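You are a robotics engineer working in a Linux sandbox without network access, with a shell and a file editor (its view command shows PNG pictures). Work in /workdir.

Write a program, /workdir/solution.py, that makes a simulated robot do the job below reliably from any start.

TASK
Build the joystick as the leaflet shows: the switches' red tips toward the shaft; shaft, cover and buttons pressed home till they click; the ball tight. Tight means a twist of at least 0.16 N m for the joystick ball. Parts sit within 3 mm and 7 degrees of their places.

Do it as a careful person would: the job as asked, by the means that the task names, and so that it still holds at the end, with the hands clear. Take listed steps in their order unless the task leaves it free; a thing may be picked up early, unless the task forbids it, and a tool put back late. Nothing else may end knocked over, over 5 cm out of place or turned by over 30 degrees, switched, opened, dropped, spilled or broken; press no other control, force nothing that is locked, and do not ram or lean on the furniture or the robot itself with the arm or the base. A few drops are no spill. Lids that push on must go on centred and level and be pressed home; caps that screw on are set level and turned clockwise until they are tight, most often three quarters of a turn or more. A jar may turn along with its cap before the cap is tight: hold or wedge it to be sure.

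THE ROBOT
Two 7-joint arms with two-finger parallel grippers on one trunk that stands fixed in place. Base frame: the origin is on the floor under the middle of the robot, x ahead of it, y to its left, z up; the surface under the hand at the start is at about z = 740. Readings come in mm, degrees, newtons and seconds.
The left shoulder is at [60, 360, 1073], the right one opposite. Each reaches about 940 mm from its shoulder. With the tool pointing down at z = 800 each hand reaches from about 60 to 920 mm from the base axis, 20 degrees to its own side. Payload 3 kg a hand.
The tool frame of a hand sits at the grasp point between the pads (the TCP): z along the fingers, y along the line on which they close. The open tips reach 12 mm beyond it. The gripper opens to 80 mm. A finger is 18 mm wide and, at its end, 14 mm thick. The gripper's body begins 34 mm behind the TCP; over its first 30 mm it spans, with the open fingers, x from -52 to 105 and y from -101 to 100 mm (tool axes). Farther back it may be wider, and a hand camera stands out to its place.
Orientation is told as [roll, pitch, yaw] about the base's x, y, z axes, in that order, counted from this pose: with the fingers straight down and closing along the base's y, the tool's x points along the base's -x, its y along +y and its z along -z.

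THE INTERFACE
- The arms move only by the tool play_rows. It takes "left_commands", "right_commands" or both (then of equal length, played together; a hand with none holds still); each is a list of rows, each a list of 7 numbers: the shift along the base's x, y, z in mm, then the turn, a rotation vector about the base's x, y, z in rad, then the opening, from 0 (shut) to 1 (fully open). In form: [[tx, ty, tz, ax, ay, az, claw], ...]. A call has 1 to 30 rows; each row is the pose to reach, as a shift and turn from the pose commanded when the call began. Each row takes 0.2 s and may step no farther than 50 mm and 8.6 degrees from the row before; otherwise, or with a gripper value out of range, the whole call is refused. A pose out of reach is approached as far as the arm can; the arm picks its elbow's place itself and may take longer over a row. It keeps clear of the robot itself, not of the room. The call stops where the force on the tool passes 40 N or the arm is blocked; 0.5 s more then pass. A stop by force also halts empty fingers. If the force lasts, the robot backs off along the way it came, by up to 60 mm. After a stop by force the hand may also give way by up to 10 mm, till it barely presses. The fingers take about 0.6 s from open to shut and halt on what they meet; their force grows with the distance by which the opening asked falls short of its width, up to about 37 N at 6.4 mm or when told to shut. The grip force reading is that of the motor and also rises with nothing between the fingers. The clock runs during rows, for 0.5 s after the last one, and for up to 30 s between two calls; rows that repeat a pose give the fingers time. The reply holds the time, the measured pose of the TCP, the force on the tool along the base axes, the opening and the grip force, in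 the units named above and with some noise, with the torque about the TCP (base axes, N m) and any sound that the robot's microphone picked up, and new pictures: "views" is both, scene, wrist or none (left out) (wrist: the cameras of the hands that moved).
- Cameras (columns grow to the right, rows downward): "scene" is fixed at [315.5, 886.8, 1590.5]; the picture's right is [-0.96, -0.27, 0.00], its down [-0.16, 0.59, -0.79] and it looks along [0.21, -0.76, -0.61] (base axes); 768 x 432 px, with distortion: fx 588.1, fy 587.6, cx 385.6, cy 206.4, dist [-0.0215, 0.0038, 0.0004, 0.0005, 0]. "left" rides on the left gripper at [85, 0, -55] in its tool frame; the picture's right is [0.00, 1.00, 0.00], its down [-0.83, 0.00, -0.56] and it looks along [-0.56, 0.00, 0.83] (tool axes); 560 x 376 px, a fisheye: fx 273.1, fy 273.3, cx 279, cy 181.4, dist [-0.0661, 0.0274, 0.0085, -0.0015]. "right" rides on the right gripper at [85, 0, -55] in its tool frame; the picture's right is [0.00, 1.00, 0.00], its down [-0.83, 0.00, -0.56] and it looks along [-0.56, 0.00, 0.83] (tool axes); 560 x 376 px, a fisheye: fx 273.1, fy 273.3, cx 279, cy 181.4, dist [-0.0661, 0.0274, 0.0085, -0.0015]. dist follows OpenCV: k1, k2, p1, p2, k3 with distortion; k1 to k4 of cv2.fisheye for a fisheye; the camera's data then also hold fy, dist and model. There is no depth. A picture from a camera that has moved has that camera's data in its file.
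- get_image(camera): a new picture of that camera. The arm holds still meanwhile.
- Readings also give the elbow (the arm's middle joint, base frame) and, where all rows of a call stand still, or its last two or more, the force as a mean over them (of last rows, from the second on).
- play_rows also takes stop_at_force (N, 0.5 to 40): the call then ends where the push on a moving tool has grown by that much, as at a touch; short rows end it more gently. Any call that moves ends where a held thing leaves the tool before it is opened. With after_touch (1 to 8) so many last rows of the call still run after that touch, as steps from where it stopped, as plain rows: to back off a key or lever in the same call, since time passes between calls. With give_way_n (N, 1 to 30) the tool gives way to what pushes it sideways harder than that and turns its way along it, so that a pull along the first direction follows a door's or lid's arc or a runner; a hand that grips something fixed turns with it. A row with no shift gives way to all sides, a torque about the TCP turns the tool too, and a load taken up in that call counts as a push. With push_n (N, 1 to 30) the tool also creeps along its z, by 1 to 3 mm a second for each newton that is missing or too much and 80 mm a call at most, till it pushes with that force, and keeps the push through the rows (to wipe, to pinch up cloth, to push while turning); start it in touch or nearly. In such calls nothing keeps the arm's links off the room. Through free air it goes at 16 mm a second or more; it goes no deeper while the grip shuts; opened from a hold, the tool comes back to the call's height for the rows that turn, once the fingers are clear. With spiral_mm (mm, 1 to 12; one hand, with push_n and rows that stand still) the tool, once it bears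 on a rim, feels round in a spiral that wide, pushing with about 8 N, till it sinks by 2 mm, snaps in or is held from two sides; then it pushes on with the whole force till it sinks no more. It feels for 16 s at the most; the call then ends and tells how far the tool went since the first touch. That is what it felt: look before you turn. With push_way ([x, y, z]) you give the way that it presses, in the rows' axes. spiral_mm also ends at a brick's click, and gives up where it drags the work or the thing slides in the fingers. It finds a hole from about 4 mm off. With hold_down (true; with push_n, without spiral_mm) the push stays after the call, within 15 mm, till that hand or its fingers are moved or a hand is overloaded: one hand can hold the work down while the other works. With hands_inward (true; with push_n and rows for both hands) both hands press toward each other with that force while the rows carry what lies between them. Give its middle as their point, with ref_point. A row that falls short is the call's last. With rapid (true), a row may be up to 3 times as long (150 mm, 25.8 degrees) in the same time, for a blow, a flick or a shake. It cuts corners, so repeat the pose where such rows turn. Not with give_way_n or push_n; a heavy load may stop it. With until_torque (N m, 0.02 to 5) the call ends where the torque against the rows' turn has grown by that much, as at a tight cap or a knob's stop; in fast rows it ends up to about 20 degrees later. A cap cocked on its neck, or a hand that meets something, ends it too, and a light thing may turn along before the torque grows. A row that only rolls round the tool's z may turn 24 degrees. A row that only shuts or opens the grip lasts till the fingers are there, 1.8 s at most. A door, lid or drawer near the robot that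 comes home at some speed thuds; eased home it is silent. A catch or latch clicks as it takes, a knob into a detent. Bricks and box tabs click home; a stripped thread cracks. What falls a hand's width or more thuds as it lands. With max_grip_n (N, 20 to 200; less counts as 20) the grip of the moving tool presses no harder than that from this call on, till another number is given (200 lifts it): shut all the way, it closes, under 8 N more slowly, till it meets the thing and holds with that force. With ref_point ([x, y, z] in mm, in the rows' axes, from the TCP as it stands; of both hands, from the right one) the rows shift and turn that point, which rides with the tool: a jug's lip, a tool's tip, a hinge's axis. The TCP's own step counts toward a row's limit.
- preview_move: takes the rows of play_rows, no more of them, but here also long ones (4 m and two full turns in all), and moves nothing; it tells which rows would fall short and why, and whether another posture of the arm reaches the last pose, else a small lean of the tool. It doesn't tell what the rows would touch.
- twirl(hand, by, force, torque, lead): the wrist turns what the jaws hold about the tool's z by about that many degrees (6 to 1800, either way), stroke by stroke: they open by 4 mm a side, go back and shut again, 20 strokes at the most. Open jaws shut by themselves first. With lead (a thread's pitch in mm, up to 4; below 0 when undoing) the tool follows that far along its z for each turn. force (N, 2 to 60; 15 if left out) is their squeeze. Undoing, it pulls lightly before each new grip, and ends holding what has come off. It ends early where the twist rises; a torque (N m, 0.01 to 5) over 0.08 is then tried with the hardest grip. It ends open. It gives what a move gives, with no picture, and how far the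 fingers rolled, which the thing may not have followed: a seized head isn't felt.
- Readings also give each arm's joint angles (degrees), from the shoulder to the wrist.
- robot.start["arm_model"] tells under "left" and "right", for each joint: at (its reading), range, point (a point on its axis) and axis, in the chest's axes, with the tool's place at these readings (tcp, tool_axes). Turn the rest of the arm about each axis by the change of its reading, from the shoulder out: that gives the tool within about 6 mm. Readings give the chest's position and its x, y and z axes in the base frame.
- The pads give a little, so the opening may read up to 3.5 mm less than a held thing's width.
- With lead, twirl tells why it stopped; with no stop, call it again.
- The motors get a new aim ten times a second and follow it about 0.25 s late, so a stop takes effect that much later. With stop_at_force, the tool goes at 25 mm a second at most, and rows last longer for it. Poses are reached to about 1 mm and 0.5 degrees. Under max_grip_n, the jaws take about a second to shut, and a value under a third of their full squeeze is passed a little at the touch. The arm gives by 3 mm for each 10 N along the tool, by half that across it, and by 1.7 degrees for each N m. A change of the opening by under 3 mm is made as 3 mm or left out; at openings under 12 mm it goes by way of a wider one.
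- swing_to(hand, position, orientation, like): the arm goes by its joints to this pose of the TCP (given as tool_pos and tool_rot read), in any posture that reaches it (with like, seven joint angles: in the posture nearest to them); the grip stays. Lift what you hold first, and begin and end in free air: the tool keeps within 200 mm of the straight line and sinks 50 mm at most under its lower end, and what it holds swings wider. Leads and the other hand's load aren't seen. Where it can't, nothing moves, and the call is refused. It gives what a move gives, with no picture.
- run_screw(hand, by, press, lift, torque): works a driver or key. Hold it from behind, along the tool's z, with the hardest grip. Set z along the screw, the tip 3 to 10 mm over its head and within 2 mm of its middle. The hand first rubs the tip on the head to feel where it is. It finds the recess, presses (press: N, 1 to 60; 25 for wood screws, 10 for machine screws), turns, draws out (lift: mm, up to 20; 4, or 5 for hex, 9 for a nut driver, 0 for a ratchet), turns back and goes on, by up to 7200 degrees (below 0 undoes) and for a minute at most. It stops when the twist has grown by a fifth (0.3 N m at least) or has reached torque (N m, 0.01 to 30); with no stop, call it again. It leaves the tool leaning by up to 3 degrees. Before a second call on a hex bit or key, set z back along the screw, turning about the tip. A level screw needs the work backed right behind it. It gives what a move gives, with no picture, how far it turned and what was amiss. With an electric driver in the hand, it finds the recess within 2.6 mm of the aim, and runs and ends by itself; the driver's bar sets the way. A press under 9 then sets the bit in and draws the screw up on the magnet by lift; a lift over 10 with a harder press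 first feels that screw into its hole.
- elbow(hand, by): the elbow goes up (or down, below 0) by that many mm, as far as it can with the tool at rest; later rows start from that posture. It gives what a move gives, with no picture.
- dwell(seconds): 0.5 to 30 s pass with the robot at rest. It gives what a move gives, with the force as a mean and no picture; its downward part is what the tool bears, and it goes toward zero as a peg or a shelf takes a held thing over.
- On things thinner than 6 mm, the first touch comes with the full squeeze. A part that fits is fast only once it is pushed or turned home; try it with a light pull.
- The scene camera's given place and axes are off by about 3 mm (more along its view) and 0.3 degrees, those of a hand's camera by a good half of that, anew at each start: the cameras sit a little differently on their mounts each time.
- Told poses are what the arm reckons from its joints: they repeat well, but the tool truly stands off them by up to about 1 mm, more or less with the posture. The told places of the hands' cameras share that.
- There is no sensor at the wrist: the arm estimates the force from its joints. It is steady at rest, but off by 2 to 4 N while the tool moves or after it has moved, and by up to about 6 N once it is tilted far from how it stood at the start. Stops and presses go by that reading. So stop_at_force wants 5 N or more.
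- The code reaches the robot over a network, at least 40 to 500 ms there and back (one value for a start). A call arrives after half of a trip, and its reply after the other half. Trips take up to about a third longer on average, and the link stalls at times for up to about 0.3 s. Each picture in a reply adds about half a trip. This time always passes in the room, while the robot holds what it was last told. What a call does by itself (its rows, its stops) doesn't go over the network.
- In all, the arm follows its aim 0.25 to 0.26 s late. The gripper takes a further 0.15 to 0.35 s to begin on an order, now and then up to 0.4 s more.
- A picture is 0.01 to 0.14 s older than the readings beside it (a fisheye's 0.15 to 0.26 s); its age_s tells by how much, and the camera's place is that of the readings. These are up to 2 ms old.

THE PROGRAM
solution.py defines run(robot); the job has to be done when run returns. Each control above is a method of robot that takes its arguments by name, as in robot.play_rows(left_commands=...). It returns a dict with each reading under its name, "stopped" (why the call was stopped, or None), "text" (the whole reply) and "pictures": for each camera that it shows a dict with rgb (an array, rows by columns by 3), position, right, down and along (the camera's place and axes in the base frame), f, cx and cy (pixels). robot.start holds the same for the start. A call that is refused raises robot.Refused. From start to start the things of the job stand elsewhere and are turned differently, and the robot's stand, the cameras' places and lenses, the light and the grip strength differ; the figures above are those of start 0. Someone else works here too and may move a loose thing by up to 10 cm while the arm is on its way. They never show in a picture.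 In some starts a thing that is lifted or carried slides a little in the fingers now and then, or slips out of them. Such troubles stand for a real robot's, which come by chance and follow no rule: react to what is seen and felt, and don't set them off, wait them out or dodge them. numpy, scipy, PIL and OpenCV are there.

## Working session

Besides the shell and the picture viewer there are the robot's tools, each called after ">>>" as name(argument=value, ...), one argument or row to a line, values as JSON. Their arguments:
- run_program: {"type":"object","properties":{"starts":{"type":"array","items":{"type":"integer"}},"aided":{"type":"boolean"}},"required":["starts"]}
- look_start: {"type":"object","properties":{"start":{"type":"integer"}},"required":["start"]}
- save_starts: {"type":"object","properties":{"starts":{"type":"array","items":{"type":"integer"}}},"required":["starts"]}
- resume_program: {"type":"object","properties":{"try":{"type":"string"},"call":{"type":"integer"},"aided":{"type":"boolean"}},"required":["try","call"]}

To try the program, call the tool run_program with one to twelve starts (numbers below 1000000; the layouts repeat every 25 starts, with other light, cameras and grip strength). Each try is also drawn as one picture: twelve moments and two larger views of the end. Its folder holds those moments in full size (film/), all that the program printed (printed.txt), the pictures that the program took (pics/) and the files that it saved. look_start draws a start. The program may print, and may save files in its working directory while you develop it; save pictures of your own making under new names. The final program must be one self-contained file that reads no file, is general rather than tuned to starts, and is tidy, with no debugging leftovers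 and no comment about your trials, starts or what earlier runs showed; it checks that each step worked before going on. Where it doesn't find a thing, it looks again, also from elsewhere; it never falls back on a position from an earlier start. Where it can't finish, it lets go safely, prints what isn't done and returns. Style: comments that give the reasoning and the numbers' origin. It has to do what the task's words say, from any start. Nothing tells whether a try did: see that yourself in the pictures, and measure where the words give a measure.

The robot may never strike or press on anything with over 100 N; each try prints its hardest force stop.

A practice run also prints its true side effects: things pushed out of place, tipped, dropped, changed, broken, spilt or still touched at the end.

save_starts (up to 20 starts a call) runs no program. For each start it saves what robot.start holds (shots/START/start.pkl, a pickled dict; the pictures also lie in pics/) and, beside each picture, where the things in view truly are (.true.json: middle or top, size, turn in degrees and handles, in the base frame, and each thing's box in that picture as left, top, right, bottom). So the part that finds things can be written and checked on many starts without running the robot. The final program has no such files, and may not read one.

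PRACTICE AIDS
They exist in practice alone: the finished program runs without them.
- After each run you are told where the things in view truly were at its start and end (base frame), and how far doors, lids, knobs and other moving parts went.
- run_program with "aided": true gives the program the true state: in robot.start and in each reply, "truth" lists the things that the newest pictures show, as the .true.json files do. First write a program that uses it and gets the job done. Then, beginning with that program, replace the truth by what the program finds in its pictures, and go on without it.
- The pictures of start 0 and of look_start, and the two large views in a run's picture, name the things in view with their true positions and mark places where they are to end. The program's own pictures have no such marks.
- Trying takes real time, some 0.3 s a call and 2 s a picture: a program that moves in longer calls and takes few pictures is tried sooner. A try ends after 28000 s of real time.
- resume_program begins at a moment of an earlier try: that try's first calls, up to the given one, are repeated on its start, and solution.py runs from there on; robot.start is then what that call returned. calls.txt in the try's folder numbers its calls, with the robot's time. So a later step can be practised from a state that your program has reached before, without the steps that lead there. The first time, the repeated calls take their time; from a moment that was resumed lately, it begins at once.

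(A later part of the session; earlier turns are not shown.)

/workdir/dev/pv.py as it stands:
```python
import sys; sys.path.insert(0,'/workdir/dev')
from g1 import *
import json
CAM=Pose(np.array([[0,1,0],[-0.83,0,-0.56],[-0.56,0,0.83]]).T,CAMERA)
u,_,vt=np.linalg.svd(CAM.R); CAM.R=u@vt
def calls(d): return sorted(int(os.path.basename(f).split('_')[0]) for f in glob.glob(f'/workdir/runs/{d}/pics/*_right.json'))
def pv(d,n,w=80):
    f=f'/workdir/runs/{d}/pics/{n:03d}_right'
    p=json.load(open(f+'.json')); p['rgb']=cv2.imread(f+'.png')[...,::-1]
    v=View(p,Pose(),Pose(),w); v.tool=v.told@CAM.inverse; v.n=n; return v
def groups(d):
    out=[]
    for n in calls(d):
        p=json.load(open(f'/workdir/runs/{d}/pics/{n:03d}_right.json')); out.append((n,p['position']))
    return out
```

>>> run_program(
  starts=[124,125,126,127,128,129,130,131,132,133,134,135],
)

```text
start 124: the program ran to its end; ended at 809 s after 402 calls; force stops 0; side effects: none; picture: runs/042_start124/film.png
truly, at the start (base frame, mm): micro switch middle [553.0, -291.0, 745.0], turned 6.0 degrees; micro switch middle [759.0, -277.0, 745.0], turned -88.0 degrees; micro switch middle [663.0, -8.0, 745.0], turned 88.0 degrees; micro switch middle [601.0, -96.0, 745.0], turned 92.0 degrees; centring bush middle [812.0, -212.0, 747.0], turned -8.0 degrees; dust washer middle [847.0, -340.0, 752.0], turned -96.0 degrees; shaft sleeve middle [690.0, -262.0, 746.0], turned 153.0 degrees; joystick shaft middle [854.0, -277.0, 777.0], turned -96.0 degrees; joystick cover middle [753.0, 118.0, 763.0], turned 16.0 degrees; fire button middle [612.0, -226.0, 754.0], turned 117.0 degrees; fire button middle [615.0, 135.0, 754.0], turned 23.0 degrees; joystick ball middle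 [546.0, -92.0, 756.0], turned 138.0 degrees; blue adapter middle [700.0, 275.0, 748.0], turned -98.0 degrees; joystick base middle [730.0, -130.0, 750.0], turned -90.0 degrees; white kit box right front ear middle [610.0, 352.0, 741.0], turned to -0.0 degrees (shut 90.0, open 0.0); white kit box right side middle [708.0, 352.0, 741.0], turned to 0.0 degrees (shut 90.0, open 0.0)
truly, at the end (base frame, mm): micro switch middle [705.0, -106.0, 760.0], turned -92.0 degrees; micro switch middle [732.0, -81.0, 760.0], turned 178.0 degrees; micro switch middle [756.0, -107.0, 760.0], turned 88.0 degrees; micro switch middle [730.0, -132.0, 760.0], turned -2.0 degrees; dust washer middle [730.0, -107.0, 796.0], turned 14.0 degrees; shaft sleeve middle [731.0, -107.0, 804.0], turned 167.0 degrees; joystick shaft middle [730.0, -106.0, 788.0], turned -2.0 degrees; joystick cover middle [730.0, -130.0, 772.0], turned -92.0 degrees; fire button middle [707.0, -172.0, 781.0], turned 115.0 degrees; fire button middle [749.0, -173.0, 781.0], turned -9.0 degrees; joystick ball middle [730.0, -106.0, 827.0], turned 120.0 degrees; joystick base middle [730.0, -130.0, 750.0], turned -92.0 degrees; parts block middle [850.0, -309.0, 745.0], turned -96.0 degrees; leaflet middle [1061.0, -102.0, 873.0], turned -79.0 degrees; white kit box inner wall middle [563.0, 460.0, 741.0], turned to 0.0 degrees (shut 90.0, open 0.0); white kit box wall top middle [588.0, 460.0, 741.0], turned to -0.0 degrees (shut 90.0, open 0.0)
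truly, parts that move: white kit box right front ear turns from 90 (shut) to 0 (open) degrees: -0 at the start, -0 to -0 on the way, -0 at the end; white kit box right side turns from 90 (shut) to 0 (open) degrees: 0 at the start, 0 to 0 on the way, 0 at the end; white kit box inner wall turns from 90 (shut) to 0 (open) degrees: 0 at the start, 0 to 0 on the way, 0 at the end; white kit box wall top turns from 90 (shut) to 0 (open) degrees: -0 at the start, -0 to -0 on the way, -0 at the end; white kit box front wall turns from 90 (shut) to 0 (open) degrees: -0 at the start, -0 to -0 on the way, -0 at the end; white kit box right back ear turns from 90 (shut) to 0 (open) degrees: 0 at the start, 0 to 0 on the way, 0 at the end
The joystick is built.

start 125: the program ran to its end; ended at 1018 s after 489 calls; force stops 0; side effects: none; picture: runs/042_start125/film.png
truly, at the start (base frame, mm): micro switch middle [641.0, -325.0, 745.0], turned 133.0 degrees; micro switch middle [498.0, -168.0, 745.0], turned -47.0 degrees; micro switch middle [612.0, 77.0, 745.0], turned -50.0 degrees; micro switch middle [747.0, -157.0, 745.0], turned 49.0 degrees; centring bush middle [774.0, -78.0, 747.0], turned -137.0 degrees; dust washer middle [702.0, -325.0, 752.0], turned -108.0 degrees; shaft sleeve middle [535.0, -407.0, 746.0], turned 177.0 degrees; joystick shaft middle [721.0, -265.0, 777.0], turned -108.0 degrees; joystick cover middle [757.0, 111.0, 763.0], turned 81.0 degrees; fire button middle [605.0, 15.0, 754.0], turned -77.0 degrees; fire button middle [536.0, 125.0, 754.0], turned 123.0 degrees; joystick ball middle [562.0, 214.0, 756.0], turned 61.0 degrees; joystick base middle [630.0, -130.0, 750.0], turned -90.0 degrees; parts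 block middle [712.0, -295.0, 745.0], turned -108.0 degrees; screw tin middle [695.0, 275.0, 750.0], turned -70.0 degrees; blue adapter middle [600.0, 275.0, 748.0], turned -98.0 degrees
truly, at the end (base frame, mm): micro switch middle [605.0, -105.0, 760.0], turned -92.0 degrees; micro switch middle [630.0, -132.0, 760.0], turned -2.0 degrees; micro switch middle [656.0, -107.0, 760.0], turned 88.0 degrees; micro switch middle [631.0, -81.0, 760.0], turned 178.0 degrees; centring bush middle [631.0, -106.0, 773.0], turned -114.0 degrees; dust washer middle [631.0, -106.0, 796.0], turned 13.0 degrees; shaft sleeve middle [630.0, -106.0, 804.0], turned -154.0 degrees; joystick shaft middle [630.0, -106.0, 788.0], turned -2.0 degrees; joystick cover middle [629.0, -130.0, 772.0], turned -92.0 degrees; fire button middle [607.0, -171.0, 781.0], turned -94.0 degrees; fire button middle [649.0, -173.0, 781.0], turned 91.0 degrees; joystick ball middle [630.0, -106.0, 827.0], turned 29.0 degrees; joystick base middle [629.0, -130.0, 750.0], turned -92.0 degrees; parts block middle [712.0, -295.0, 745.0], turned -108.0 degrees; leaflet middle [956.0, -91.0, 873.0], turned -96.0 degrees; white kit box inner wall middle [463.0, 460.0, 741.0], turned to 0.0 degrees (shut 90.0, open 0.0)
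truly, parts that move: white kit box inner wall turns from 90 (shut) to 0 (open) degrees: 0 at the start, 0 to 0 on the way, 0 at the end; white kit box wall top turns from 90 (shut) to 0 (open) degrees: -0 at the start, -0 to -0 on the way, -0 at the end; white kit box right front ear turns from 90 (shut) to 0 (open) degrees: -0 at the start, -0 to -0 on the way, -0 at the end; white kit box front wall turns from 90 (shut) to 0 (open) degrees: -0 at the start, -0 to -0 on the way, -0 at the end; white kit box right side turns from 90 (shut) to 0 (open) degrees: 0 at the start, 0 to 0 on the way, 0 at the end
switch 4: the switch slipped out of the fingers
The joystick is built.

start 126: the program ran to its end; ended at 883 s after 421 calls; force stops 0; side effects: none; picture: runs/042_start126/film.png
truly, at the start (base frame, mm): micro switch middle [497.0, -432.0, 745.0], turned -42.0 degrees; micro switch middle [754.0, -389.0, 745.0], turned 109.0 degrees; micro switch middle [547.0, -528.0, 745.0], turned -7.0 degrees; micro switch middle [458.0, -178.0, 745.0], turned 8.0 degrees; centring bush middle [450.0, -436.0, 747.0], turned -112.0 degrees; dust washer middle [634.0, -423.0, 752.0], turned -97.0 degrees; shaft sleeve middle [531.0, -270.0, 746.0], turned 155.0 degrees; joystick shaft middle [641.0, -360.0, 777.0], turned -97.0 degrees; joystick cover middle [724.0, -32.0, 763.0], turned 25.0 degrees; fire button middle [516.0, -72.0, 754.0], turned 101.0 degrees; fire button middle [584.0, 98.0, 754.0], turned -107.0 degrees; joystick ball middle [472.0, -302.0, 756.0], turned 70.0 degrees; parts block middle [637.0, -392.0, 745.0], turned -97.0 degrees; joystick base middle [630.0, -230.0, 750.0], turned -90.0 degrees; blue adapter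 middle [600.0, 175.0, 748.0], turned -98.0 degrees
truly, at the end (base frame, mm): micro switch middle [633.0, -180.0, 760.0], turned 173.0 degrees; micro switch middle [655.0, -209.0, 760.0], turned 83.0 degrees; micro switch middle [604.0, -203.0, 760.0], turned -97.0 degrees; micro switch middle [627.0, -231.0, 760.0], turned -7.0 degrees; centring bush middle [630.0, -205.0, 773.0], turned -89.0 degrees; dust washer middle [630.0, -205.0, 796.0], turned 9.0 degrees; shaft sleeve middle [630.0, -205.0, 804.0], turned 148.0 degrees; joystick shaft middle [630.0, -206.0, 788.0], turned -5.0 degrees; joystick cover middle [627.0, -229.0, 772.0], turned -97.0 degrees; fire button middle [643.0, -274.0, 781.0], turned 64.0 degrees; fire button middle [601.0, -269.0, 781.0], turned -144.0 degrees; joystick ball middle [630.0, -206.0, 828.0], turned 64.0 degrees; joystick base middle [627.0, -229.0, 750.0], turned -97.0 degrees; parts block middle [637.0, -392.0, 745.0], turned -97.0 degrees; leaflet middle [960.0, -272.0, 873.0], turned -83.0 degrees; white kit box inner wall middle [463.0, 360.0, 741.0], turned to 0.0 degrees (shut 90.0, open 0.0)
truly, parts that move: white kit box inner wall turns from 90 (shut) to 0 (open) degrees: 0 at the start, 0 to 0 on the way, 0 at the end; white kit box wall top turns from 90 (shut) to 0 (open) degrees: -0 at the start, -0 to -0 on the way, -0 at the end; white kit box front wall turns from 90 (shut) to 0 (open) degrees: -0 at the start, -0 to -0 on the way, -0 at the end; white kit box left front ear turns from 90 (shut) to 0 (open) degrees: -0 at the start, -0 to -0 on the way, -0 at the end; white kit box right side turns from 90 (shut) to 0 (open) degrees: 0 at the start, 0 to 0 on the way, 0 at the end; white kit box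 right back ear turns from 90 (shut) to 0 (open) degrees: 0 at the start, 0 to 0 on the way, 0 at the end; white kit box right front ear turns from 90 (shut) to 0 (open) degrees: -0 at the start, -0 to -0 on the way, -0 at the end
The joystick is built.

start 127: the program ran to its end; ended at 1252 s after 585 calls; force stops 0; side effects: none; picture: runs/042_start127/film.png
truly, at the start (base frame, mm): micro switch middle [584.0, -177.0, 745.0], turned -65.0 degrees; micro switch middle [542.0, -406.0, 745.0], turned 89.0 degrees; micro switch middle [556.0, -6.0, 745.0], turned 140.0 degrees; micro switch middle [506.0, -84.0, 745.0], turned -4.0 degrees; centring bush middle [657.0, 29.0, 747.0], turned 108.0 degrees; dust washer middle [639.0, -325.0, 752.0], turned -97.0 degrees; shaft sleeve middle [564.0, -354.0, 746.0], turned -15.0 degrees; joystick shaft middle [646.0, -263.0, 777.0], turned -97.0 degrees; joystick cover middle [729.0, 123.0, 763.0], turned -170.0 degrees; fire button middle [502.0, 127.0, 754.0], turned -66.0 degrees; fire button middle [531.0, -138.0, 754.0], turned 114.0 degrees; joystick ball middle [575.0, -257.0, 756.0], turned -15.0 degrees; blue adapter middle [650.0, 275.0, 748.0], turned -98.0 degrees; screw tin middle [745.0, 275.0, 750.0], turned -70.0 degrees; parts block middle [643.0, -294.0, 745.0], turned -97.0 degrees; joystick base middle [680.0, -130.0, 750.0], turned -90.0 degrees
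truly, at the end (base frame, mm): micro switch middle [654.0, -103.0, 760.0], turned -98.0 degrees; micro switch middle [676.0, -131.0, 760.0], turned -8.0 degrees; micro switch middle [683.0, -81.0, 760.0], turned 172.0 degrees; micro switch middle [705.0, -110.0, 760.0], turned 82.0 degrees; centring bush middle [680.0, -106.0, 773.0], turned 85.0 degrees; dust washer middle [680.0, -107.0, 796.0], turned 4.0 degrees; shaft sleeve middle [680.0, -107.0, 804.0], turned -7.0 degrees; joystick shaft middle [680.0, -106.0, 788.0], turned -7.0 degrees; joystick cover middle [677.0, -130.0, 772.0], turned -98.0 degrees; fire button middle [692.0, -175.0, 781.0], turned -104.0 degrees; fire button middle [650.0, -169.0, 781.0], turned 132.0 degrees; joystick ball middle [680.0, -106.0, 827.0], turned -8.0 degrees; joystick base middle [677.0, -130.0, 750.0], turned -98.0 degrees; parts block middle [643.0, -294.0, 745.0], turned -97.0 degrees; leaflet middle [982.0, -112.0, 873.0], turned -94.0 degrees; white kit box inner wall middle [513.0, 460.0, 741.0], turned to 0.0 degrees (shut 90.0, open 0.0)
truly, parts that move: white kit box inner wall turns from 90 (shut) to 0 (open) degrees: 0 at the start, 0 to 0 on the way, 0 at the end; white kit box wall top turns from 90 (shut) to 0 (open) degrees: -0 at the start, -0 to -0 on the way, -0 at the end; white kit box right front ear turns from 90 (shut) to 0 (open) degrees: -0 at the start, -0 to -0 on the way, -0 at the end; white kit box right side turns from 90 (shut) to 0 (open) degrees: 0 at the start, 0 to 0 on the way, 0 at the end; white kit box right back ear turns from 90 (shut) to 0 (open) degrees: 0 at the start, 0 to 0 on the way, 0 at the end
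button 1: the button slipped out of the fingers
The joystick is built.

start 128: the program ran to its end; ended at 1679 s after 1392 calls; force stops 0; side effects: kit adapter was pushed out of place; picture: runs/042_start128/film.png
truly, at the start (base frame, mm): micro switch middle [578.0, -316.0, 745.0], turned -132.0 degrees; micro switch middle [654.0, -507.0, 745.0], turned -120.0 degrees; micro switch middle [643.0, -35.0, 745.0], turned -7.0 degrees; micro switch middle [827.0, -289.0, 745.0], turned -83.0 degrees; centring bush middle [572.0, -248.0, 747.0], turned 86.0 degrees; dust washer middle [759.0, -509.0, 752.0], turned -90.0 degrees; shaft sleeve middle [850.0, -361.0, 746.0], turned -73.0 degrees; joystick shaft middle [759.0, -446.0, 777.0], turned -90.0 degrees; joystick cover middle [796.0, 1.0, 763.0], turned 21.0 degrees; fire button middle [836.0, -182.0, 754.0], turned -178.0 degrees; fire button middle [855.0, -243.0, 754.0], turned -179.0 degrees; joystick ball middle [612.0, -439.0, 756.0], turned -66.0 degrees; blue adapter middle [700.0, 125.0, 748.0], turned -98.0 degrees; screw tin middle [795.0, 125.0, 750.0], turned -70.0 degrees; white kit box right front ear middle [610.0, 202.0, 741.0], turned to -0.0 degrees (shut 90.0, open 0.0); white kit box right side middle [708.0, 202.0, 741.0], turned to 0.0 degrees (shut 90.0, open 0.0)
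truly, at the end (base frame, mm): micro switch middle [756.0, -255.0, 760.0], turned 90.0 degrees; micro switch middle [731.0, -281.0, 760.0], turned 0.0 degrees; micro switch middle [705.0, -256.0, 760.0], turned -89.0 degrees; micro switch middle [730.0, -230.0, 760.0], turned 180.0 degrees; centring bush middle [731.0, -256.0, 773.0], turned 88.0 degrees; dust washer middle [730.0, -255.0, 796.0], turned 16.0 degrees; shaft sleeve middle [760.0, -435.0, 756.0], turned -108.0 degrees; joystick shaft middle [730.0, -256.0, 788.0], turned 0.0 degrees; joystick cover middle [730.0, -280.0, 772.0], turned -90.0 degrees; fire button middle [709.0, -322.0, 781.0], turned -28.0 degrees; fire button middle [751.0, -322.0, 781.0], turned -134.0 degrees; joystick ball middle [612.0, -439.0, 756.0], turned -66.0 degrees; blue adapter middle [712.0, -2.0, 748.0], turned -97.0 degrees; screw tin middle [795.0, 125.0, 750.0], turned -70.0 degrees; white kit box right side middle [708.0, 202.0, 741.0], turned to 0.0 degrees (shut 90.0, open 0.0); white kit box right front ear middle [610.0, 202.0, 741.0], turned to -0.0 degrees (shut 90.0, open 0.0)
truly, parts that move: white kit box right front ear turns from 90 (shut) to 0 (open) degrees: -0 at the start, -0 to -0 on the way, -0 at the end; white kit box right side turns from 90 (shut) to 0 (open) degrees: 0 at the start, 0 to 0 on the way, 0 at the end; white kit box inner wall turns from 90 (shut) to 0 (open) degrees: 0 at the start, 0 to 0 on the way, 0 at the end; white kit box wall top turns from 90 (shut) to 0 (open) degrees: -0 at the start, -0 to -0 on the way, -0 at the end; white kit box left front ear turns from 90 (shut) to 0 (open) degrees: -0 at the start, -0 to -0 on the way, -0 at the end; white kit box front wall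 turns from 90 (shut) to 0 (open) degrees: -0 at the start, -0 to -0 on the way, -0 at the end; white kit box right back ear turns from 90 (shut) to 0 (open) degrees: 0 at the start, 0 to 0 on the way, 0 at the end
sleeve: the sleeve slipped out of the fingers
sleeve: the sleeve can not be set upright
sleeve: the sleeve is no longer where it was
sleeve: the sleeve can not be set upright
sleeve: the sleeve is no longer where it was
sleeve: the sleeve can not be set upright
sleeve: the fingers met something on their way to the sleeve
sleeve: the sleeve can not be set upright
sleeve: the fingers met something on their way to the sleeve
sleeve: the fingers met something on their way to the sleeve
Stopped, as the fingers met something on their way to the sleeve. Not done: sleeve, ball

start 129: the program ran to its end; ended at 847 s after 457 calls; force stops 0; side effects: none; picture: runs/042_start129/film.png
truly, at the start (base frame, mm): micro switch middle [582.0, -174.0, 745.0], turned -47.0 degrees; micro switch middle [540.0, -76.0, 745.0], turned 116.0 degrees; micro switch middle [809.0, -383.0, 745.0], turned 120.0 degrees; micro switch middle [585.0, -251.0, 745.0], turned -137.0 degrees; centring bush middle [553.0, -308.0, 747.0], turned 143.0 degrees; dust washer middle [629.0, -470.0, 752.0], turned -113.0 degrees; shaft sleeve middle [525.0, -432.0, 746.0], turned 165.0 degrees; joystick shaft middle [653.0, -412.0, 777.0], turned -113.0 degrees; joystick cover middle [727.0, 2.0, 763.0], turned -90.0 degrees; fire button middle [495.0, 39.0, 754.0], turned -5.0 degrees; fire button middle [488.0, -54.0, 754.0], turned -138.0 degrees; joystick ball middle [506.0, -147.0, 756.0], turned -139.0 degrees; parts block middle [641.0, -441.0, 745.0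], turned -113.0 degrees; joystick base middle [680.0, -230.0, 750.0], turned -90.0 degrees; white kit box right front ear middle [560.0, 252.0, 741.0], turned to -0.0 degrees (shut 90.0, open 0.0); blue adapter middle [650.0, 175.0, 748.0], turned -98.0 degrees
truly, at the end (base frame, mm): micro switch middle [683.0, -180.0, 760.0], turned 175.0 degrees; micro switch middle [706.0, -208.0, 760.0], turned 85.0 degrees; micro switch middle [679.0, -231.0, 760.0], turned -5.0 degrees; micro switch middle [656.0, -204.0, 760.0], turned -95.0 degrees; centring bush middle [681.0, -206.0, 773.0], turned 149.0 degrees; dust washer middle [681.0, -206.0, 796.0], turned 25.0 degrees; shaft sleeve middle [681.0, -206.0, 804.0], turned -166.0 degrees; joystick shaft middle [681.0, -206.0, 788.0], turned -5.0 degrees; joystick cover middle [679.0, -230.0, 772.0], turned -95.0 degrees; fire button middle [696.0, -273.0, 781.0], turned -40.0 degrees; fire button middle [654.0, -270.0, 781.0], turned -173.0 degrees; joystick ball middle [681.0, -206.0, 827.0], turned -160.0 degrees; joystick base middle [679.0, -230.0, 750.0], turned -95.0 degrees; parts block middle [641.0, -441.0, 745.0], turned -113.0 degrees; leaflet middle [964.0, -154.0, 873.0], turned -91.0 degrees; white kit box inner wall middle [513.0, 360.0, 741.0], turned to 0.0 degrees (shut 90.0, open 0.0)
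truly, parts that move: white kit box right front ear turns from 90 (shut) to 0 (open) degrees: -0 at the start, -0 to -0 on the way, -0 at the end; white kit box inner wall turns from 90 (shut) to 0 (open) degrees: 0 at the start, 0 to 0 on the way, 0 at the end; white kit box wall top turns from 90 (shut) to 0 (open) degrees: -0 at the start, -0 to -0 on the way, -0 at the end; white kit box front wall turns from 90 (shut) to 0 (open) degrees: -0 at the start, -0 to -0 on the way, -0 at the end; white kit box right side turns from 90 (shut) to 0 (open) degrees: 0 at the start, 0 to 0 on the way, 0 at the end; white kit box right back ear turns from 90 (shut) to 0 (open) degrees: 0 at the start, 0 to 0 on the way, 0 at the end
sleeve: the sleeve is no longer where it was
The joystick is built.

start 130: the program ran to its end; ended at 924 s after 416 calls; force stops 0; side effects: none; picture: runs/042_start130/film.png
truly, at the start (base frame, mm): micro switch middle [740.0, -508.0, 745.0], turned -44.0 degrees; micro switch middle [525.0, -157.0, 745.0], turned 131.0 degrees; micro switch middle [523.0, -261.0, 745.0], turned -98.0 degrees; micro switch middle [440.0, -233.0, 745.0], turned 143.0 degrees; centring bush middle [446.0, -422.0, 747.0], turned 138.0 degrees; dust washer middle [695.0, -422.0, 752.0], turned -94.0 degrees; shaft sleeve middle [637.0, -538.0, 746.0], turned 43.0 degrees; joystick shaft middle [699.0, -359.0, 777.0], turned -94.0 degrees; joystick cover middle [598.0, 48.0, 763.0], turned -178.0 degrees; fire button middle [671.0, -102.0, 754.0], turned 35.0 degrees; fire button middle [577.0, -103.0, 754.0], turned 99.0 degrees; joystick ball middle [738.0, -238.0, 756.0], turned 36.0 degrees; blue adapter middle [600.0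, 175.0, 748.0], turned -98.0 degrees; joystick base middle [630.0, -230.0, 750.0], turned -90.0 degrees; white kit box right front ear middle [510.0, 252.0, 741.0], turned to -0.0 degrees (shut 90.0, open 0.0); screw tin middle [695.0, 175.0, 750.0], turned -70.0 degrees
truly, at the end (base frame, mm): micro switch middle [605.0, -205.0, 760.0], turned -95.0 degrees; micro switch middle [656.0, -209.0, 760.0], turned 85.0 degrees; micro switch middle [628.0, -232.0, 760.0], turned -5.0 degrees; micro switch middle [632.0, -182.0, 760.0], turned 175.0 degrees; centring bush middle [630.0, -207.0, 773.0], turned 162.0 degrees; dust washer middle [630.0, -207.0, 796.0], turned 15.0 degrees; shaft sleeve middle [630.0, -207.0, 804.0], turned 84.0 degrees; joystick shaft middle [630.0, -207.0, 788.0], turned -5.0 degrees; joystick cover middle [628.0, -231.0, 772.0], turned -95.0 degrees; fire button middle [646.0, -274.0, 781.0], turned 15.0 degrees; fire button middle [604.0, -271.0, 781.0], turned 64.0 degrees; joystick ball middle [630.0, -207.0, 827.0], turned 31.0 degrees; joystick base middle [628.0, -231.0, 750.0], turned -95.0 degrees; parts block middle [697.0, -391.0, 745.0], turned -94.0 degrees; leaflet middle [884.0, -322.0, 873.0], turned -92.0 degrees; white kit box inner wall middle [463.0, 360.0, 741.0], turned to 0.0 degrees (shut 90.0, open 0.0)
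truly, parts that move: white kit box right front ear turns from 90 (shut) to 0 (open) degrees: -0 at the start, -0 to -0 on the way, -0 at the end; white kit box inner wall turns from 90 (shut) to 0 (open) degrees: 0 at the start, 0 to 0 on the way, 0 at the end; white kit box wall top turns from 90 (shut) to 0 (open) degrees: -0 at the start, -0 to -0 on the way, -0 at the end; white kit box front wall turns from 90 (shut) to 0 (open) degrees: -0 at the start, -0 to -0 on the way, -0 at the end; white kit box left front ear turns from 90 (shut) to 0 (open) degrees: -0 at the start, -0 to -0 on the way, -0 at the end; white kit box right side turns from 90 (shut) to 0 (open) degrees: 0 at the start, 0 to 0 on the way, 0 at the end; white kit box right back ear turns from 90 (shut) to 0 (open) degrees: 0 at the start, 0 to 0 on the way, 0 at the end
The joystick is built.

start 131: the program ran to its end; ended at 958 s after 524 calls; force stops 0; side effects: none; picture: runs/042_start131/film.png
truly, at the start (base frame, mm): micro switch middle [417.0, -83.0, 745.0], turned -117.0 degrees; micro switch middle [526.0, -280.0, 745.0], turned -54.0 degrees; micro switch middle [766.0, -304.0, 745.0], turned 173.0 degrees; micro switch middle [714.0, -340.0, 745.0], turned -67.0 degrees; centring bush middle [791.0, -200.0, 747.0], turned 1.0 degrees; dust washer middle [639.0, -446.0, 752.0], turned -74.0 degrees; shaft sleeve middle [499.0, -228.0, 746.0], turned 25.0 degrees; joystick shaft middle [621.0, -386.0, 777.0], turned -74.0 degrees; joystick cover middle [560.0, 36.0, 763.0], turned 94.0 degrees; fire button middle [440.0, 30.0, 754.0], turned 135.0 degrees; fire button middle [483.0, -432.0, 754.0], turned 51.0 degrees; joystick ball middle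 [681.0, -86.0, 756.0], turned -1.0 degrees; parts block middle [630.0, -416.0, 745.0], turned -74.0 degrees; joystick base middle [630.0, -230.0, 750.0], turned -90.0 degrees; blue adapter middle [600.0, 175.0, 748.0], turned -98.0 degrees; white kit box right front ear middle [510.0, 252.0, 741.0], turned to -0.0 degrees (shut 90.0, open 0.0)
truly, at the end (base frame, mm): micro switch middle [655.0, -205.0, 760.0], turned 90.0 degrees; micro switch middle [631.0, -231.0, 760.0], turned 0.0 degrees; micro switch middle [630.0, -180.0, 760.0], turned 180.0 degrees; micro switch middle [605.0, -205.0, 760.0], turned -90.0 degrees; centring bush middle [631.0, -205.0, 773.0], turned 0.0 degrees; dust washer middle [631.0, -205.0, 796.0], turned 29.0 degrees; shaft sleeve middle [631.0, -205.0, 804.0], turned 25.0 degrees; joystick shaft middle [630.0, -205.0, 788.0], turned 0.0 degrees; joystick cover middle [630.0, -229.0, 772.0], turned -90.0 degrees; fire button middle [651.0, -271.0, 781.0], turned 104.0 degrees; fire button middle [609.0, -271.0, 781.0], turned 66.0 degrees; joystick ball middle [630.0, -205.0, 827.0], turned -16.0 degrees; joystick base middle [630.0, -229.0, 750.0], turned -90.0 degrees; parts block middle [630.0, -416.0, 745.0], turned -74.0 degrees; leaflet middle [932.0, -269.0, 873.0], turned -90.0 degrees; white kit box inner wall middle [463.0, 360.0, 741.0], turned to 0.0 degrees (shut 90.0, open 0.0)
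truly, parts that move: white kit box right front ear turns from 90 (shut) to 0 (open) degrees: -0 at the start, -0 to -0 on the way, -0 at the end; white kit box inner wall turns from 90 (shut) to 0 (open) degrees: 0 at the start, 0 to 0 on the way, 0 at the end; white kit box wall top turns from 90 (shut) to 0 (open) degrees: -0 at the start, -0 to -0 on the way, -0 at the end; white kit box front wall turns from 90 (shut) to 0 (open) degrees: -0 at the start, -0 to -0 on the way, -0 at the end; white kit box right side turns from 90 (shut) to 0 (open) degrees: 0 at the start, 0 to 0 on the way, 0 at the end
switch 4: the switch slipped out of the fingers
The joystick is built.

start 132: the program ran to its end; ended at 1631 s after 912 calls; force stops 1, the hardest at 40 N; side effects: none; picture: runs/042_start132/film.png
truly, at the start (base frame, mm): micro switch middle [689.0, -308.0, 745.0], turned -54.0 degrees; micro switch middle [921.0, -218.0, 745.0], turned 121.0 degrees; micro switch middle [600.0, -319.0, 745.0], turned 93.0 degrees; micro switch middle [593.0, -246.0, 745.0], turned 34.0 degrees; centring bush middle [736.0, -332.0, 747.0], turned 126.0 degrees; dust washer middle [803.0, -310.0, 752.0], turned -85.0 degrees; shaft sleeve middle [613.0, -108.0, 746.0], turned 69.0 degrees; joystick shaft middle [798.0, -247.0, 777.0], turned -85.0 degrees; joystick cover middle [840.0, 124.0, 763.0], turned -65.0 degrees; fire button middle [643.0, -39.0, 754.0], turned 38.0 degrees; fire button middle [784.0, 1.0, 754.0], turned 87.0 degrees; joystick ball middle [621.0, 98.0, 756.0], turned -43.0 degrees; blue adapter middle [750.0, 275.0, 748.0], turned -98.0 degrees; white kit box right front ear middle [660.0, 352.0, 741.0], turned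 to -0.0 degrees (shut 90.0, open 0.0); screw tin middle [845.0, 275.0, 750.0], turned -70.0 degrees; white kit box right side middle [758.0, 352.0, 741.0], turned to 0.0 degrees (shut 90.0, open 0.0)
truly, at the end (base frame, mm): micro switch middle [756.0, -103.0, 760.0], turned -97.0 degrees; micro switch middle [784.0, -80.0, 760.0], turned 173.0 degrees; micro switch middle [778.0, -131.0, 760.0], turned -7.0 degrees; micro switch middle [806.0, -109.0, 760.0], turned 83.0 degrees; centring bush middle [781.0, -106.0, 773.0], turned 136.0 degrees; dust washer middle [781.0, -105.0, 796.0], turned -80.0 degrees; shaft sleeve middle [781.0, -106.0, 804.0], turned 89.0 degrees; joystick shaft middle [781.0, -106.0, 788.0], turned -97.0 degrees; joystick cover middle [778.0, -130.0, 772.0], turned -97.0 degrees; fire button middle [794.0, -174.0, 781.0], turned 16.0 degrees; fire button middle [753.0, -169.0, 781.0], turned 65.0 degrees; joystick ball middle [781.0, -106.0, 827.0], turned -65.0 degrees; joystick base middle [778.0, -130.0, 750.0], turned -97.0 degrees; parts block middle [790.0, -268.0, 745.0], turned -91.0 degrees; leaflet middle [1105.0, -113.0, 873.0], turned -104.0 degrees; blue adapter middle [750.0, 275.0, 748.0], turned -98.0 degrees
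truly, parts that move: white kit box right front ear turns from 90 (shut) to 0 (open) degrees: -0 at the start, -0 to -0 on the way, -0 at the end; white kit box right side turns from 90 (shut) to 0 (open) degrees: 0 at the start, 0 to 0 on the way, 0 at the end; white kit box inner wall turns from 90 (shut) to 0 (open) degrees: 0 at the start, 0 to 0 on the way, 0 at the end; white kit box wall top turns from 90 (shut) to 0 (open) degrees: -0 at the start, -0 to -0 on the way, -0 at the end; white kit box right back ear turns from 90 (shut) to 0 (open) degrees: 0 at the start, 0 to 0 on the way, 0 at the end
shaft: the shaft slipped out of the fingers
shaft: the shaft slipped out of the fingers
shaft: the shaft slipped out of the fingers
shaft: there is no way to get at the shaft
shaft: there is no way to get at the shaft
shaft: there is no way to get at the shaft
The joystick is built.

start 133: the program ran to its end; ended at 938 s after 408 calls; force stops 0; side effects: none; picture: runs/042_start133/film.png
truly, at the start (base frame, mm): micro switch middle [646.0, -295.0, 745.0], turned 118.0 degrees; micro switch middle [454.0, -183.0, 745.0], turned -57.0 degrees; micro switch middle [778.0, -397.0, 745.0], turned 151.0 degrees; micro switch middle [468.0, -471.0, 745.0], turned 1.0 degrees; centring bush middle [503.0, -387.0, 747.0], turned -26.0 degrees; dust washer middle [582.0, -416.0, 752.0], turned -103.0 degrees; shaft sleeve middle [710.0, -383.0, 746.0], turned -17.0 degrees; joystick shaft middle [596.0, -355.0, 777.0], turned -103.0 degrees; joystick cover middle [700.0, 11.0, 763.0], turned -165.0 degrees; fire button middle [502.0, 84.0, 754.0], turned -149.0 degrees; fire button middle [473.0, -6.0, 754.0], turned 2.0 degrees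; joystick ball middle [518.0, -89.0, 756.0], turned 50.0 degrees; joystick base middle [630.0, -180.0, 750.0], turned -90.0 degrees; parts block middle [589.0, -385.0, 745.0], turned -103.0 degrees; blue adapter middle [600.0, 225.0, 748.0], turned -98.0 degrees
truly, at the end (base frame, mm): micro switch middle [605.0, -155.0, 760.0], turned -92.0 degrees; micro switch middle [631.0, -131.0, 760.0], turned 177.0 degrees; micro switch middle [655.0, -157.0, 760.0], turned 87.0 degrees; micro switch middle [629.0, -182.0, 760.0], turned -3.0 degrees; centring bush middle [630.0, -156.0, 773.0], turned 0.0 degrees; dust washer middle [630.0, -156.0, 796.0], turned 28.0 degrees; shaft sleeve middle [630.0, -156.0, 804.0], turned -5.0 degrees; joystick shaft middle [630.0, -156.0, 788.0], turned -2.0 degrees; joystick cover middle [629.0, -180.0, 772.0], turned -92.0 degrees; fire button middle [648.0, -223.0, 781.0], turned 178.0 degrees; fire button middle [606.0, -221.0, 781.0], turned -31.0 degrees; joystick ball middle [630.0, -156.0, 827.0], turned 32.0 degrees; joystick base middle [629.0, -180.0, 750.0], turned -92.0 degrees; parts block middle [589.0, -385.0, 745.0], turned -103.0 degrees; leaflet middle [948.0, -149.0, 873.0], turned -80.0 degrees; white kit box inner wall middle [463.0, 410.0, 741.0], turned to 0.0 degrees (shut 90.0, open 0.0)
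truly, parts that move: white kit box inner wall turns from 90 (shut) to 0 (open) degrees: 0 at the start, 0 to 0 on the way, 0 at the end; white kit box wall top turns from 90 (shut) to 0 (open) degrees: -0 at the start, -0 to -0 on the way, -0 at the end; white kit box front wall turns from 90 (shut) to 0 (open) degrees: -0 at the start, -0 to -0 on the way, -0 at the end; white kit box right front ear turns from 90 (shut) to 0 (open) degrees: -0 at the start, -0 to -0 on the way, -0 at the end; white kit box right side turns from 90 (shut) to 0 (open) degrees: 0 at the start, 0 to 0 on the way, 0 at the end; white kit box right back ear turns from 90 (shut) to 0 (open) degrees: 0 at the start, 0 to 0 on the way, 0 at the end
The joystick is built.

start 134: the program ran to its end; ended at 986 s after 477 calls; force stops 0; side effects: none; picture: runs/042_start134/film.png
truly, at the start (base frame, mm): micro switch middle [706.0, -343.0, 745.0], turned -22.0 degrees; micro switch middle [671.0, -221.0, 745.0], turned -14.0 degrees; micro switch middle [879.0, -147.0, 745.0], turned -46.0 degrees; micro switch middle [669.0, 14.0, 745.0], turned -79.0 degrees; centring bush middle [791.0, -461.0, 747.0], turned -164.0 degrees; dust washer middle [786.0, -362.0, 752.0], turned -124.0 degrees; shaft sleeve middle [585.0, -253.0, 746.0], turned -149.0 degrees; joystick shaft middle [821.0, -309.0, 777.0], turned -124.0 degrees; joystick cover middle [714.0, 151.0, 763.0], turned -93.0 degrees; fire button middle [884.0, -68.0, 754.0], turned 51.0 degrees; fire button middle [614.0, -7.0, 754.0], turned -87.0 degrees; joystick ball middle [590.0, -120.0, 756.0], turned -153.0 degrees; parts block middle [804.0, -336.0, 745.0], turned -124.0 degrees;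 joystick base middle [780.0, -130.0, 750.0], turned -90.0 degrees
truly, at the end (base frame, mm): micro switch middle [783.0, -81.0, 760.0], turned 173.0 degrees; micro switch middle [777.0, -131.0, 760.0], turned -7.0 degrees; micro switch middle [755.0, -103.0, 760.0], turned -96.0 degrees; micro switch middle [805.0, -109.0, 760.0], turned 84.0 degrees; centring bush middle [780.0, -106.0, 773.0], turned -141.0 degrees; dust washer middle [780.0, -106.0, 796.0], turned 8.0 degrees; shaft sleeve middle [780.0, -106.0, 804.0], turned -140.0 degrees; joystick shaft middle [780.0, -106.0, 788.0], turned -6.0 degrees; joystick cover middle [777.0, -130.0, 772.0], turned -97.0 degrees; fire button middle [752.0, -169.0, 781.0], turned -165.0 degrees; fire button middle [793.0, -174.0, 781.0], turned -109.0 degrees; joystick ball middle [780.0, -106.0, 827.0], turned -160.0 degrees; joystick base middle [777.0, -130.0, 750.0], turned -97.0 degrees; parts block middle [804.0, -336.0, 745.0], turned -124.0 degrees; leaflet middle [1048.0, -253.0, 873.0], turned -83.0 degrees; blue adapter middle [750.0, 275.0, 748.0], turned -98.0 degrees
truly, parts that move: white kit box inner wall turns from 90 (shut) to 0 (open) degrees: 0 at the start, 0 to 0 on the way, 0 at the end; white kit box wall top turns from 90 (shut) to 0 (open) degrees: -0 at the start, -0 to -0 on the way, -0 at the end; white kit box right front ear turns from 90 (shut) to 0 (open) degrees: -0 at the start, -0 to -0 on the way, -0 at the end; white kit box right side turns from 90 (shut) to 0 (open) degrees: 0 at the start, 0 to 0 on the way, 0 at the end
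The joystick is built.

start 135: the program ran to its end; ended at 867 s after 467 calls; force stops 0; side effects: none; picture: runs/042_start135/film.png
truly, at the start (base frame, mm): micro switch middle [646.0, -324.0, 745.0], turned 1.0 degrees; micro switch middle [573.0, -256.0, 745.0], turned 150.0 degrees; micro switch middle [715.0, -363.0, 745.0], turned -174.0 degrees; micro switch middle [775.0, -310.0, 745.0], turned 151.0 degrees; centring bush middle [690.0, -152.0, 747.0], turned 150.0 degrees; dust washer middle [849.0, -407.0, 752.0], turned -124.0 degrees; shaft sleeve middle [672.0, -408.0, 746.0], turned -5.0 degrees; joystick shaft middle [884.0, -355.0, 777.0], turned -124.0 degrees; joystick cover middle [792.0, 32.0, 763.0], turned -126.0 degrees; fire button middle [625.0, -209.0, 754.0], turned -85.0 degrees; fire button middle [896.0, -107.0, 754.0], turned 153.0 degrees; joystick ball middle [606.0, 11.0, 756.0], turned 83.0 degrees; white kit box right front ear middle [660.0, 302.0, 741.0], turned to -0.0 degrees (shut 90.0, open 0.0); blue adapter middle [750.0, 225.0, 748.0], turned -98.0 degrees
truly, at the end (base frame, mm): micro switch middle [806.0, -158.0, 760.0], turned 83.0 degrees; micro switch middle [756.0, -152.0, 760.0], turned -97.0 degrees; micro switch middle [778.0, -181.0, 760.0], turned -7.0 degrees; micro switch middle [784.0, -130.0, 760.0], turned 173.0 degrees; centring bush middle [781.0, -156.0, 773.0], turned 142.0 degrees; dust washer middle [781.0, -155.0, 796.0], turned 8.0 degrees; shaft sleeve middle [781.0, -155.0, 804.0], turned 4.0 degrees; joystick shaft middle [781.0, -156.0, 788.0], turned -7.0 degrees; joystick cover middle [778.0, -179.0, 772.0], turned -97.0 degrees; fire button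 middle [794.0, -224.0, 781.0], turned -92.0 degrees; fire button middle [752.0, -219.0, 781.0], turned -64.0 degrees; joystick ball middle [781.0, -156.0, 827.0], turned 61.0 degrees; joystick base middle [778.0, -179.0, 750.0], turned -97.0 degrees; parts block middle [867.0, -381.0, 745.0], turned -124.0 degrees; leaflet middle [1108.0, -172.0, 873.0], turned -105.0 degrees; blue adapter middle [750.0, 225.0, 748.0], turned -98.0 degrees
truly, parts that move: white kit box right front ear turns from 90 (shut) to 0 (open) degrees: -0 at the start, -0 to -0 on the way, -0 at the end; white kit box inner wall turns from 90 (shut) to 0 (open) degrees: 0 at the start, 0 to 0 on the way, 0 at the end; white kit box wall top turns from 90 (shut) to 0 (open) degrees: -0 at the start, -0 to -0 on the way, -0 at the end; white kit box front wall turns from 90 (shut) to 0 (open) degrees: -0 at the start, -0 to -0 on the way, -0 at the end; white kit box right back ear turns from 90 (shut) to 0 (open) degrees: 0 at the start, 0 to 0 on the way, 0 at the end; white kit box right side turns from 90 (shut) to 0 (open) degrees: 0 at the start, 0 to 0 on the way, 0 at the end
The joystick is built.
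```

```bash
cd /workdir; cmp solution.py dev/final_041.py && echo same; cat runs/042_start128/printed.txt; awk '{print $4}' runs/042_start128/calls.txt | sort | uniq -c; ls runs/042_start128/pics | grep png | wc -l; cat dev/t61.py; cat dev/g1.py
```

```text
same
sleeve: the sleeve slipped out of the fingers
sleeve: the sleeve can not be set upright
sleeve: the sleeve is no longer where it was
sleeve: the sleeve can not be set upright
sleeve: the sleeve is no longer where it was
sleeve: the sleeve can not be set upright
sleeve: the fingers met something on their way to the sleeve
sleeve: the sleeve can not be set upright
sleeve: the fingers met something on their way to the sleeve
sleeve: the fingers met something on their way to the sleeve
Stopped, as the fingers met something on their way to the sleeve. Not done: sleeve, ball
    224 dwell
    222 get_image
    542 play_rows
    352 preview_move
     52 swing_to
225
import sys,time; sys.path.insert(0,'/workdir/dev')
from pv import *
import main; main.trace=lambda *a:None
d='039_start102'; C=calls(d)
def grp(n,k): i=C.index(n); return [pv(d,m) for m in C[i:i+k]]
V0=grp(C[2],4) if 0 else None
first=[pv(d,m) for m in C[:6]]
base=max(notice(first[0],[BASE],740),key=lambda t:t.score)
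mount,bp=calibrate(first[1:5],base.pose)
def grp(n,k):
    i=C.index(n); out=[pv(d,m) for m in C[i:i+k]]
    for v in out: v.pose=v.told@mount
    return out
def bench(upto):
    b=Bench(Thing(BASE,bp,seated=True)); b.things+=[Thing(s.kind,bp@s.pose,seated=True) for s in SEATS[:upto]]; return b
if __name__=='__main__':
    print(ps(Thing(BASE,bp)),mount.p)
    b=bench(8); S=grp(1525,7)
    kinds=[k for k in LOOSE_KINDS if b.missing(k)]
    b.things=choose(identify(S,kinds,b.table),b.things); b.map_clutter(S)
    print([ps(t) for t in b.things if not t.seated])
    print(stray_places(S,b,BUTTON,b.base.middle,400,4)[:8])
    for n,pl in ((1564,(529,118,768)),(1636,(525,130,756)),(1316,(549,144,764))):
        V=grp(n,4); P=stray_places(V,b,BUTTON,np.array(pl),36,1.5); print(n,P)
        for p in P[:2]: print('  ',ps(recognise(V,BUTTON,p,[])))
    for n,upto in ((123,0),(319,3),(391,3),(461,3)):
        b=bench(upto); V=grp(n,4); P=stray_places(V,b,SWITCH,np.array((657,-100,760.)),36,1.5); print(n,P)
        for p in P[:2]: t=recognise(V,SWITCH,p,b.things[1:]); print('  ',ps(t),t.pose.R[2].round(2), colour_match(V,Thing(STRAYS[SWITCH].model,t.pose),b.things[1:]))
import sys; sys.path.insert(0,'/workdir/dev')
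from vw import *
import glob,os
def mk(raw):
    n,p,m,t,w,tr,fits=raw
    v=View(p,Pose(*m),Pose(*t),w); v.truth=tr; return v
def extract():
    os.makedirs('gal',exist_ok=True); i=0
    for d in sorted(glob.glob('runs/027_*')):
        try: V,S=pickle.load(open(d+'/views.pkl','rb'))
        except Exception as e: continue
        for k,s in (S or {}).items():
            if isinstance(k,tuple):
                a,b,c=s['i']; s['survey']=V[a:b]; s['close']=V[b:c]; s['dir']=d
                pickle.dump(s,open(f'gal/{i:02d}.pkl','wb')); i+=1
def case(i): return pickle.load(open(f'gal/{i:02d}.pkl','rb'))
def benchof(s):
    things=[Thing(KINDS[n],Pose(R,p),seated=sd) for n,R,p,sd in s['things']]
    b=Bench(things[0]); b.things=things; b.table=s['table']; b.corner=s['corner']
    b.clutter=np.kron(s['clutter'].astype(np.float32),np.ones((2,2),np.float32)); b.mat=np.kron(s['mat'],np.ones((2,2),bool)); return b
NG=len(glob.glob('gal/*.pkl'))
if __name__=='__main__':
    extract(); ims=[]
    for i in range(len(glob.glob('gal/*.pkl'))):
        s=case(i); c=np.array(s['truth'][0]); 
        print(i,s['dir'][-2:],s['kind'],s['truth'],len(s['close']))
        if s['truth'][1]==0: continue
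        row=[]
        for v in map(mk,s['close'][:4:2]):
            u=v.pixels(c).astype(int); R=60
            im=np.pad(v.rgb,((R,R),(R,R),(0,0)))[max(u[1],0):max(u[1],0)+2*R,max(u[0],0):max(u[0],0)+2*R,::-1].astype(np.uint8)
            im=cv2.resize(im,(180,180),interpolation=cv2.INTER_CUBIC); row.append(im)
        if len(row)<2: continue
        im=np.hstack(row); cv2.putText(im,f"{i} {s['kind']} t{s['truth'][1]} z{c[2]:.0f}",(2,12),0,0.45,(255,255,255)); ims.append(im)
    while len(ims)%4: ims.append(ims[0]*0)
    cv2.imwrite('/tmp/g1.png',np.vstack([np.hstack(ims[i:i+4]) for i in range(0,len(ims),4)]))
```

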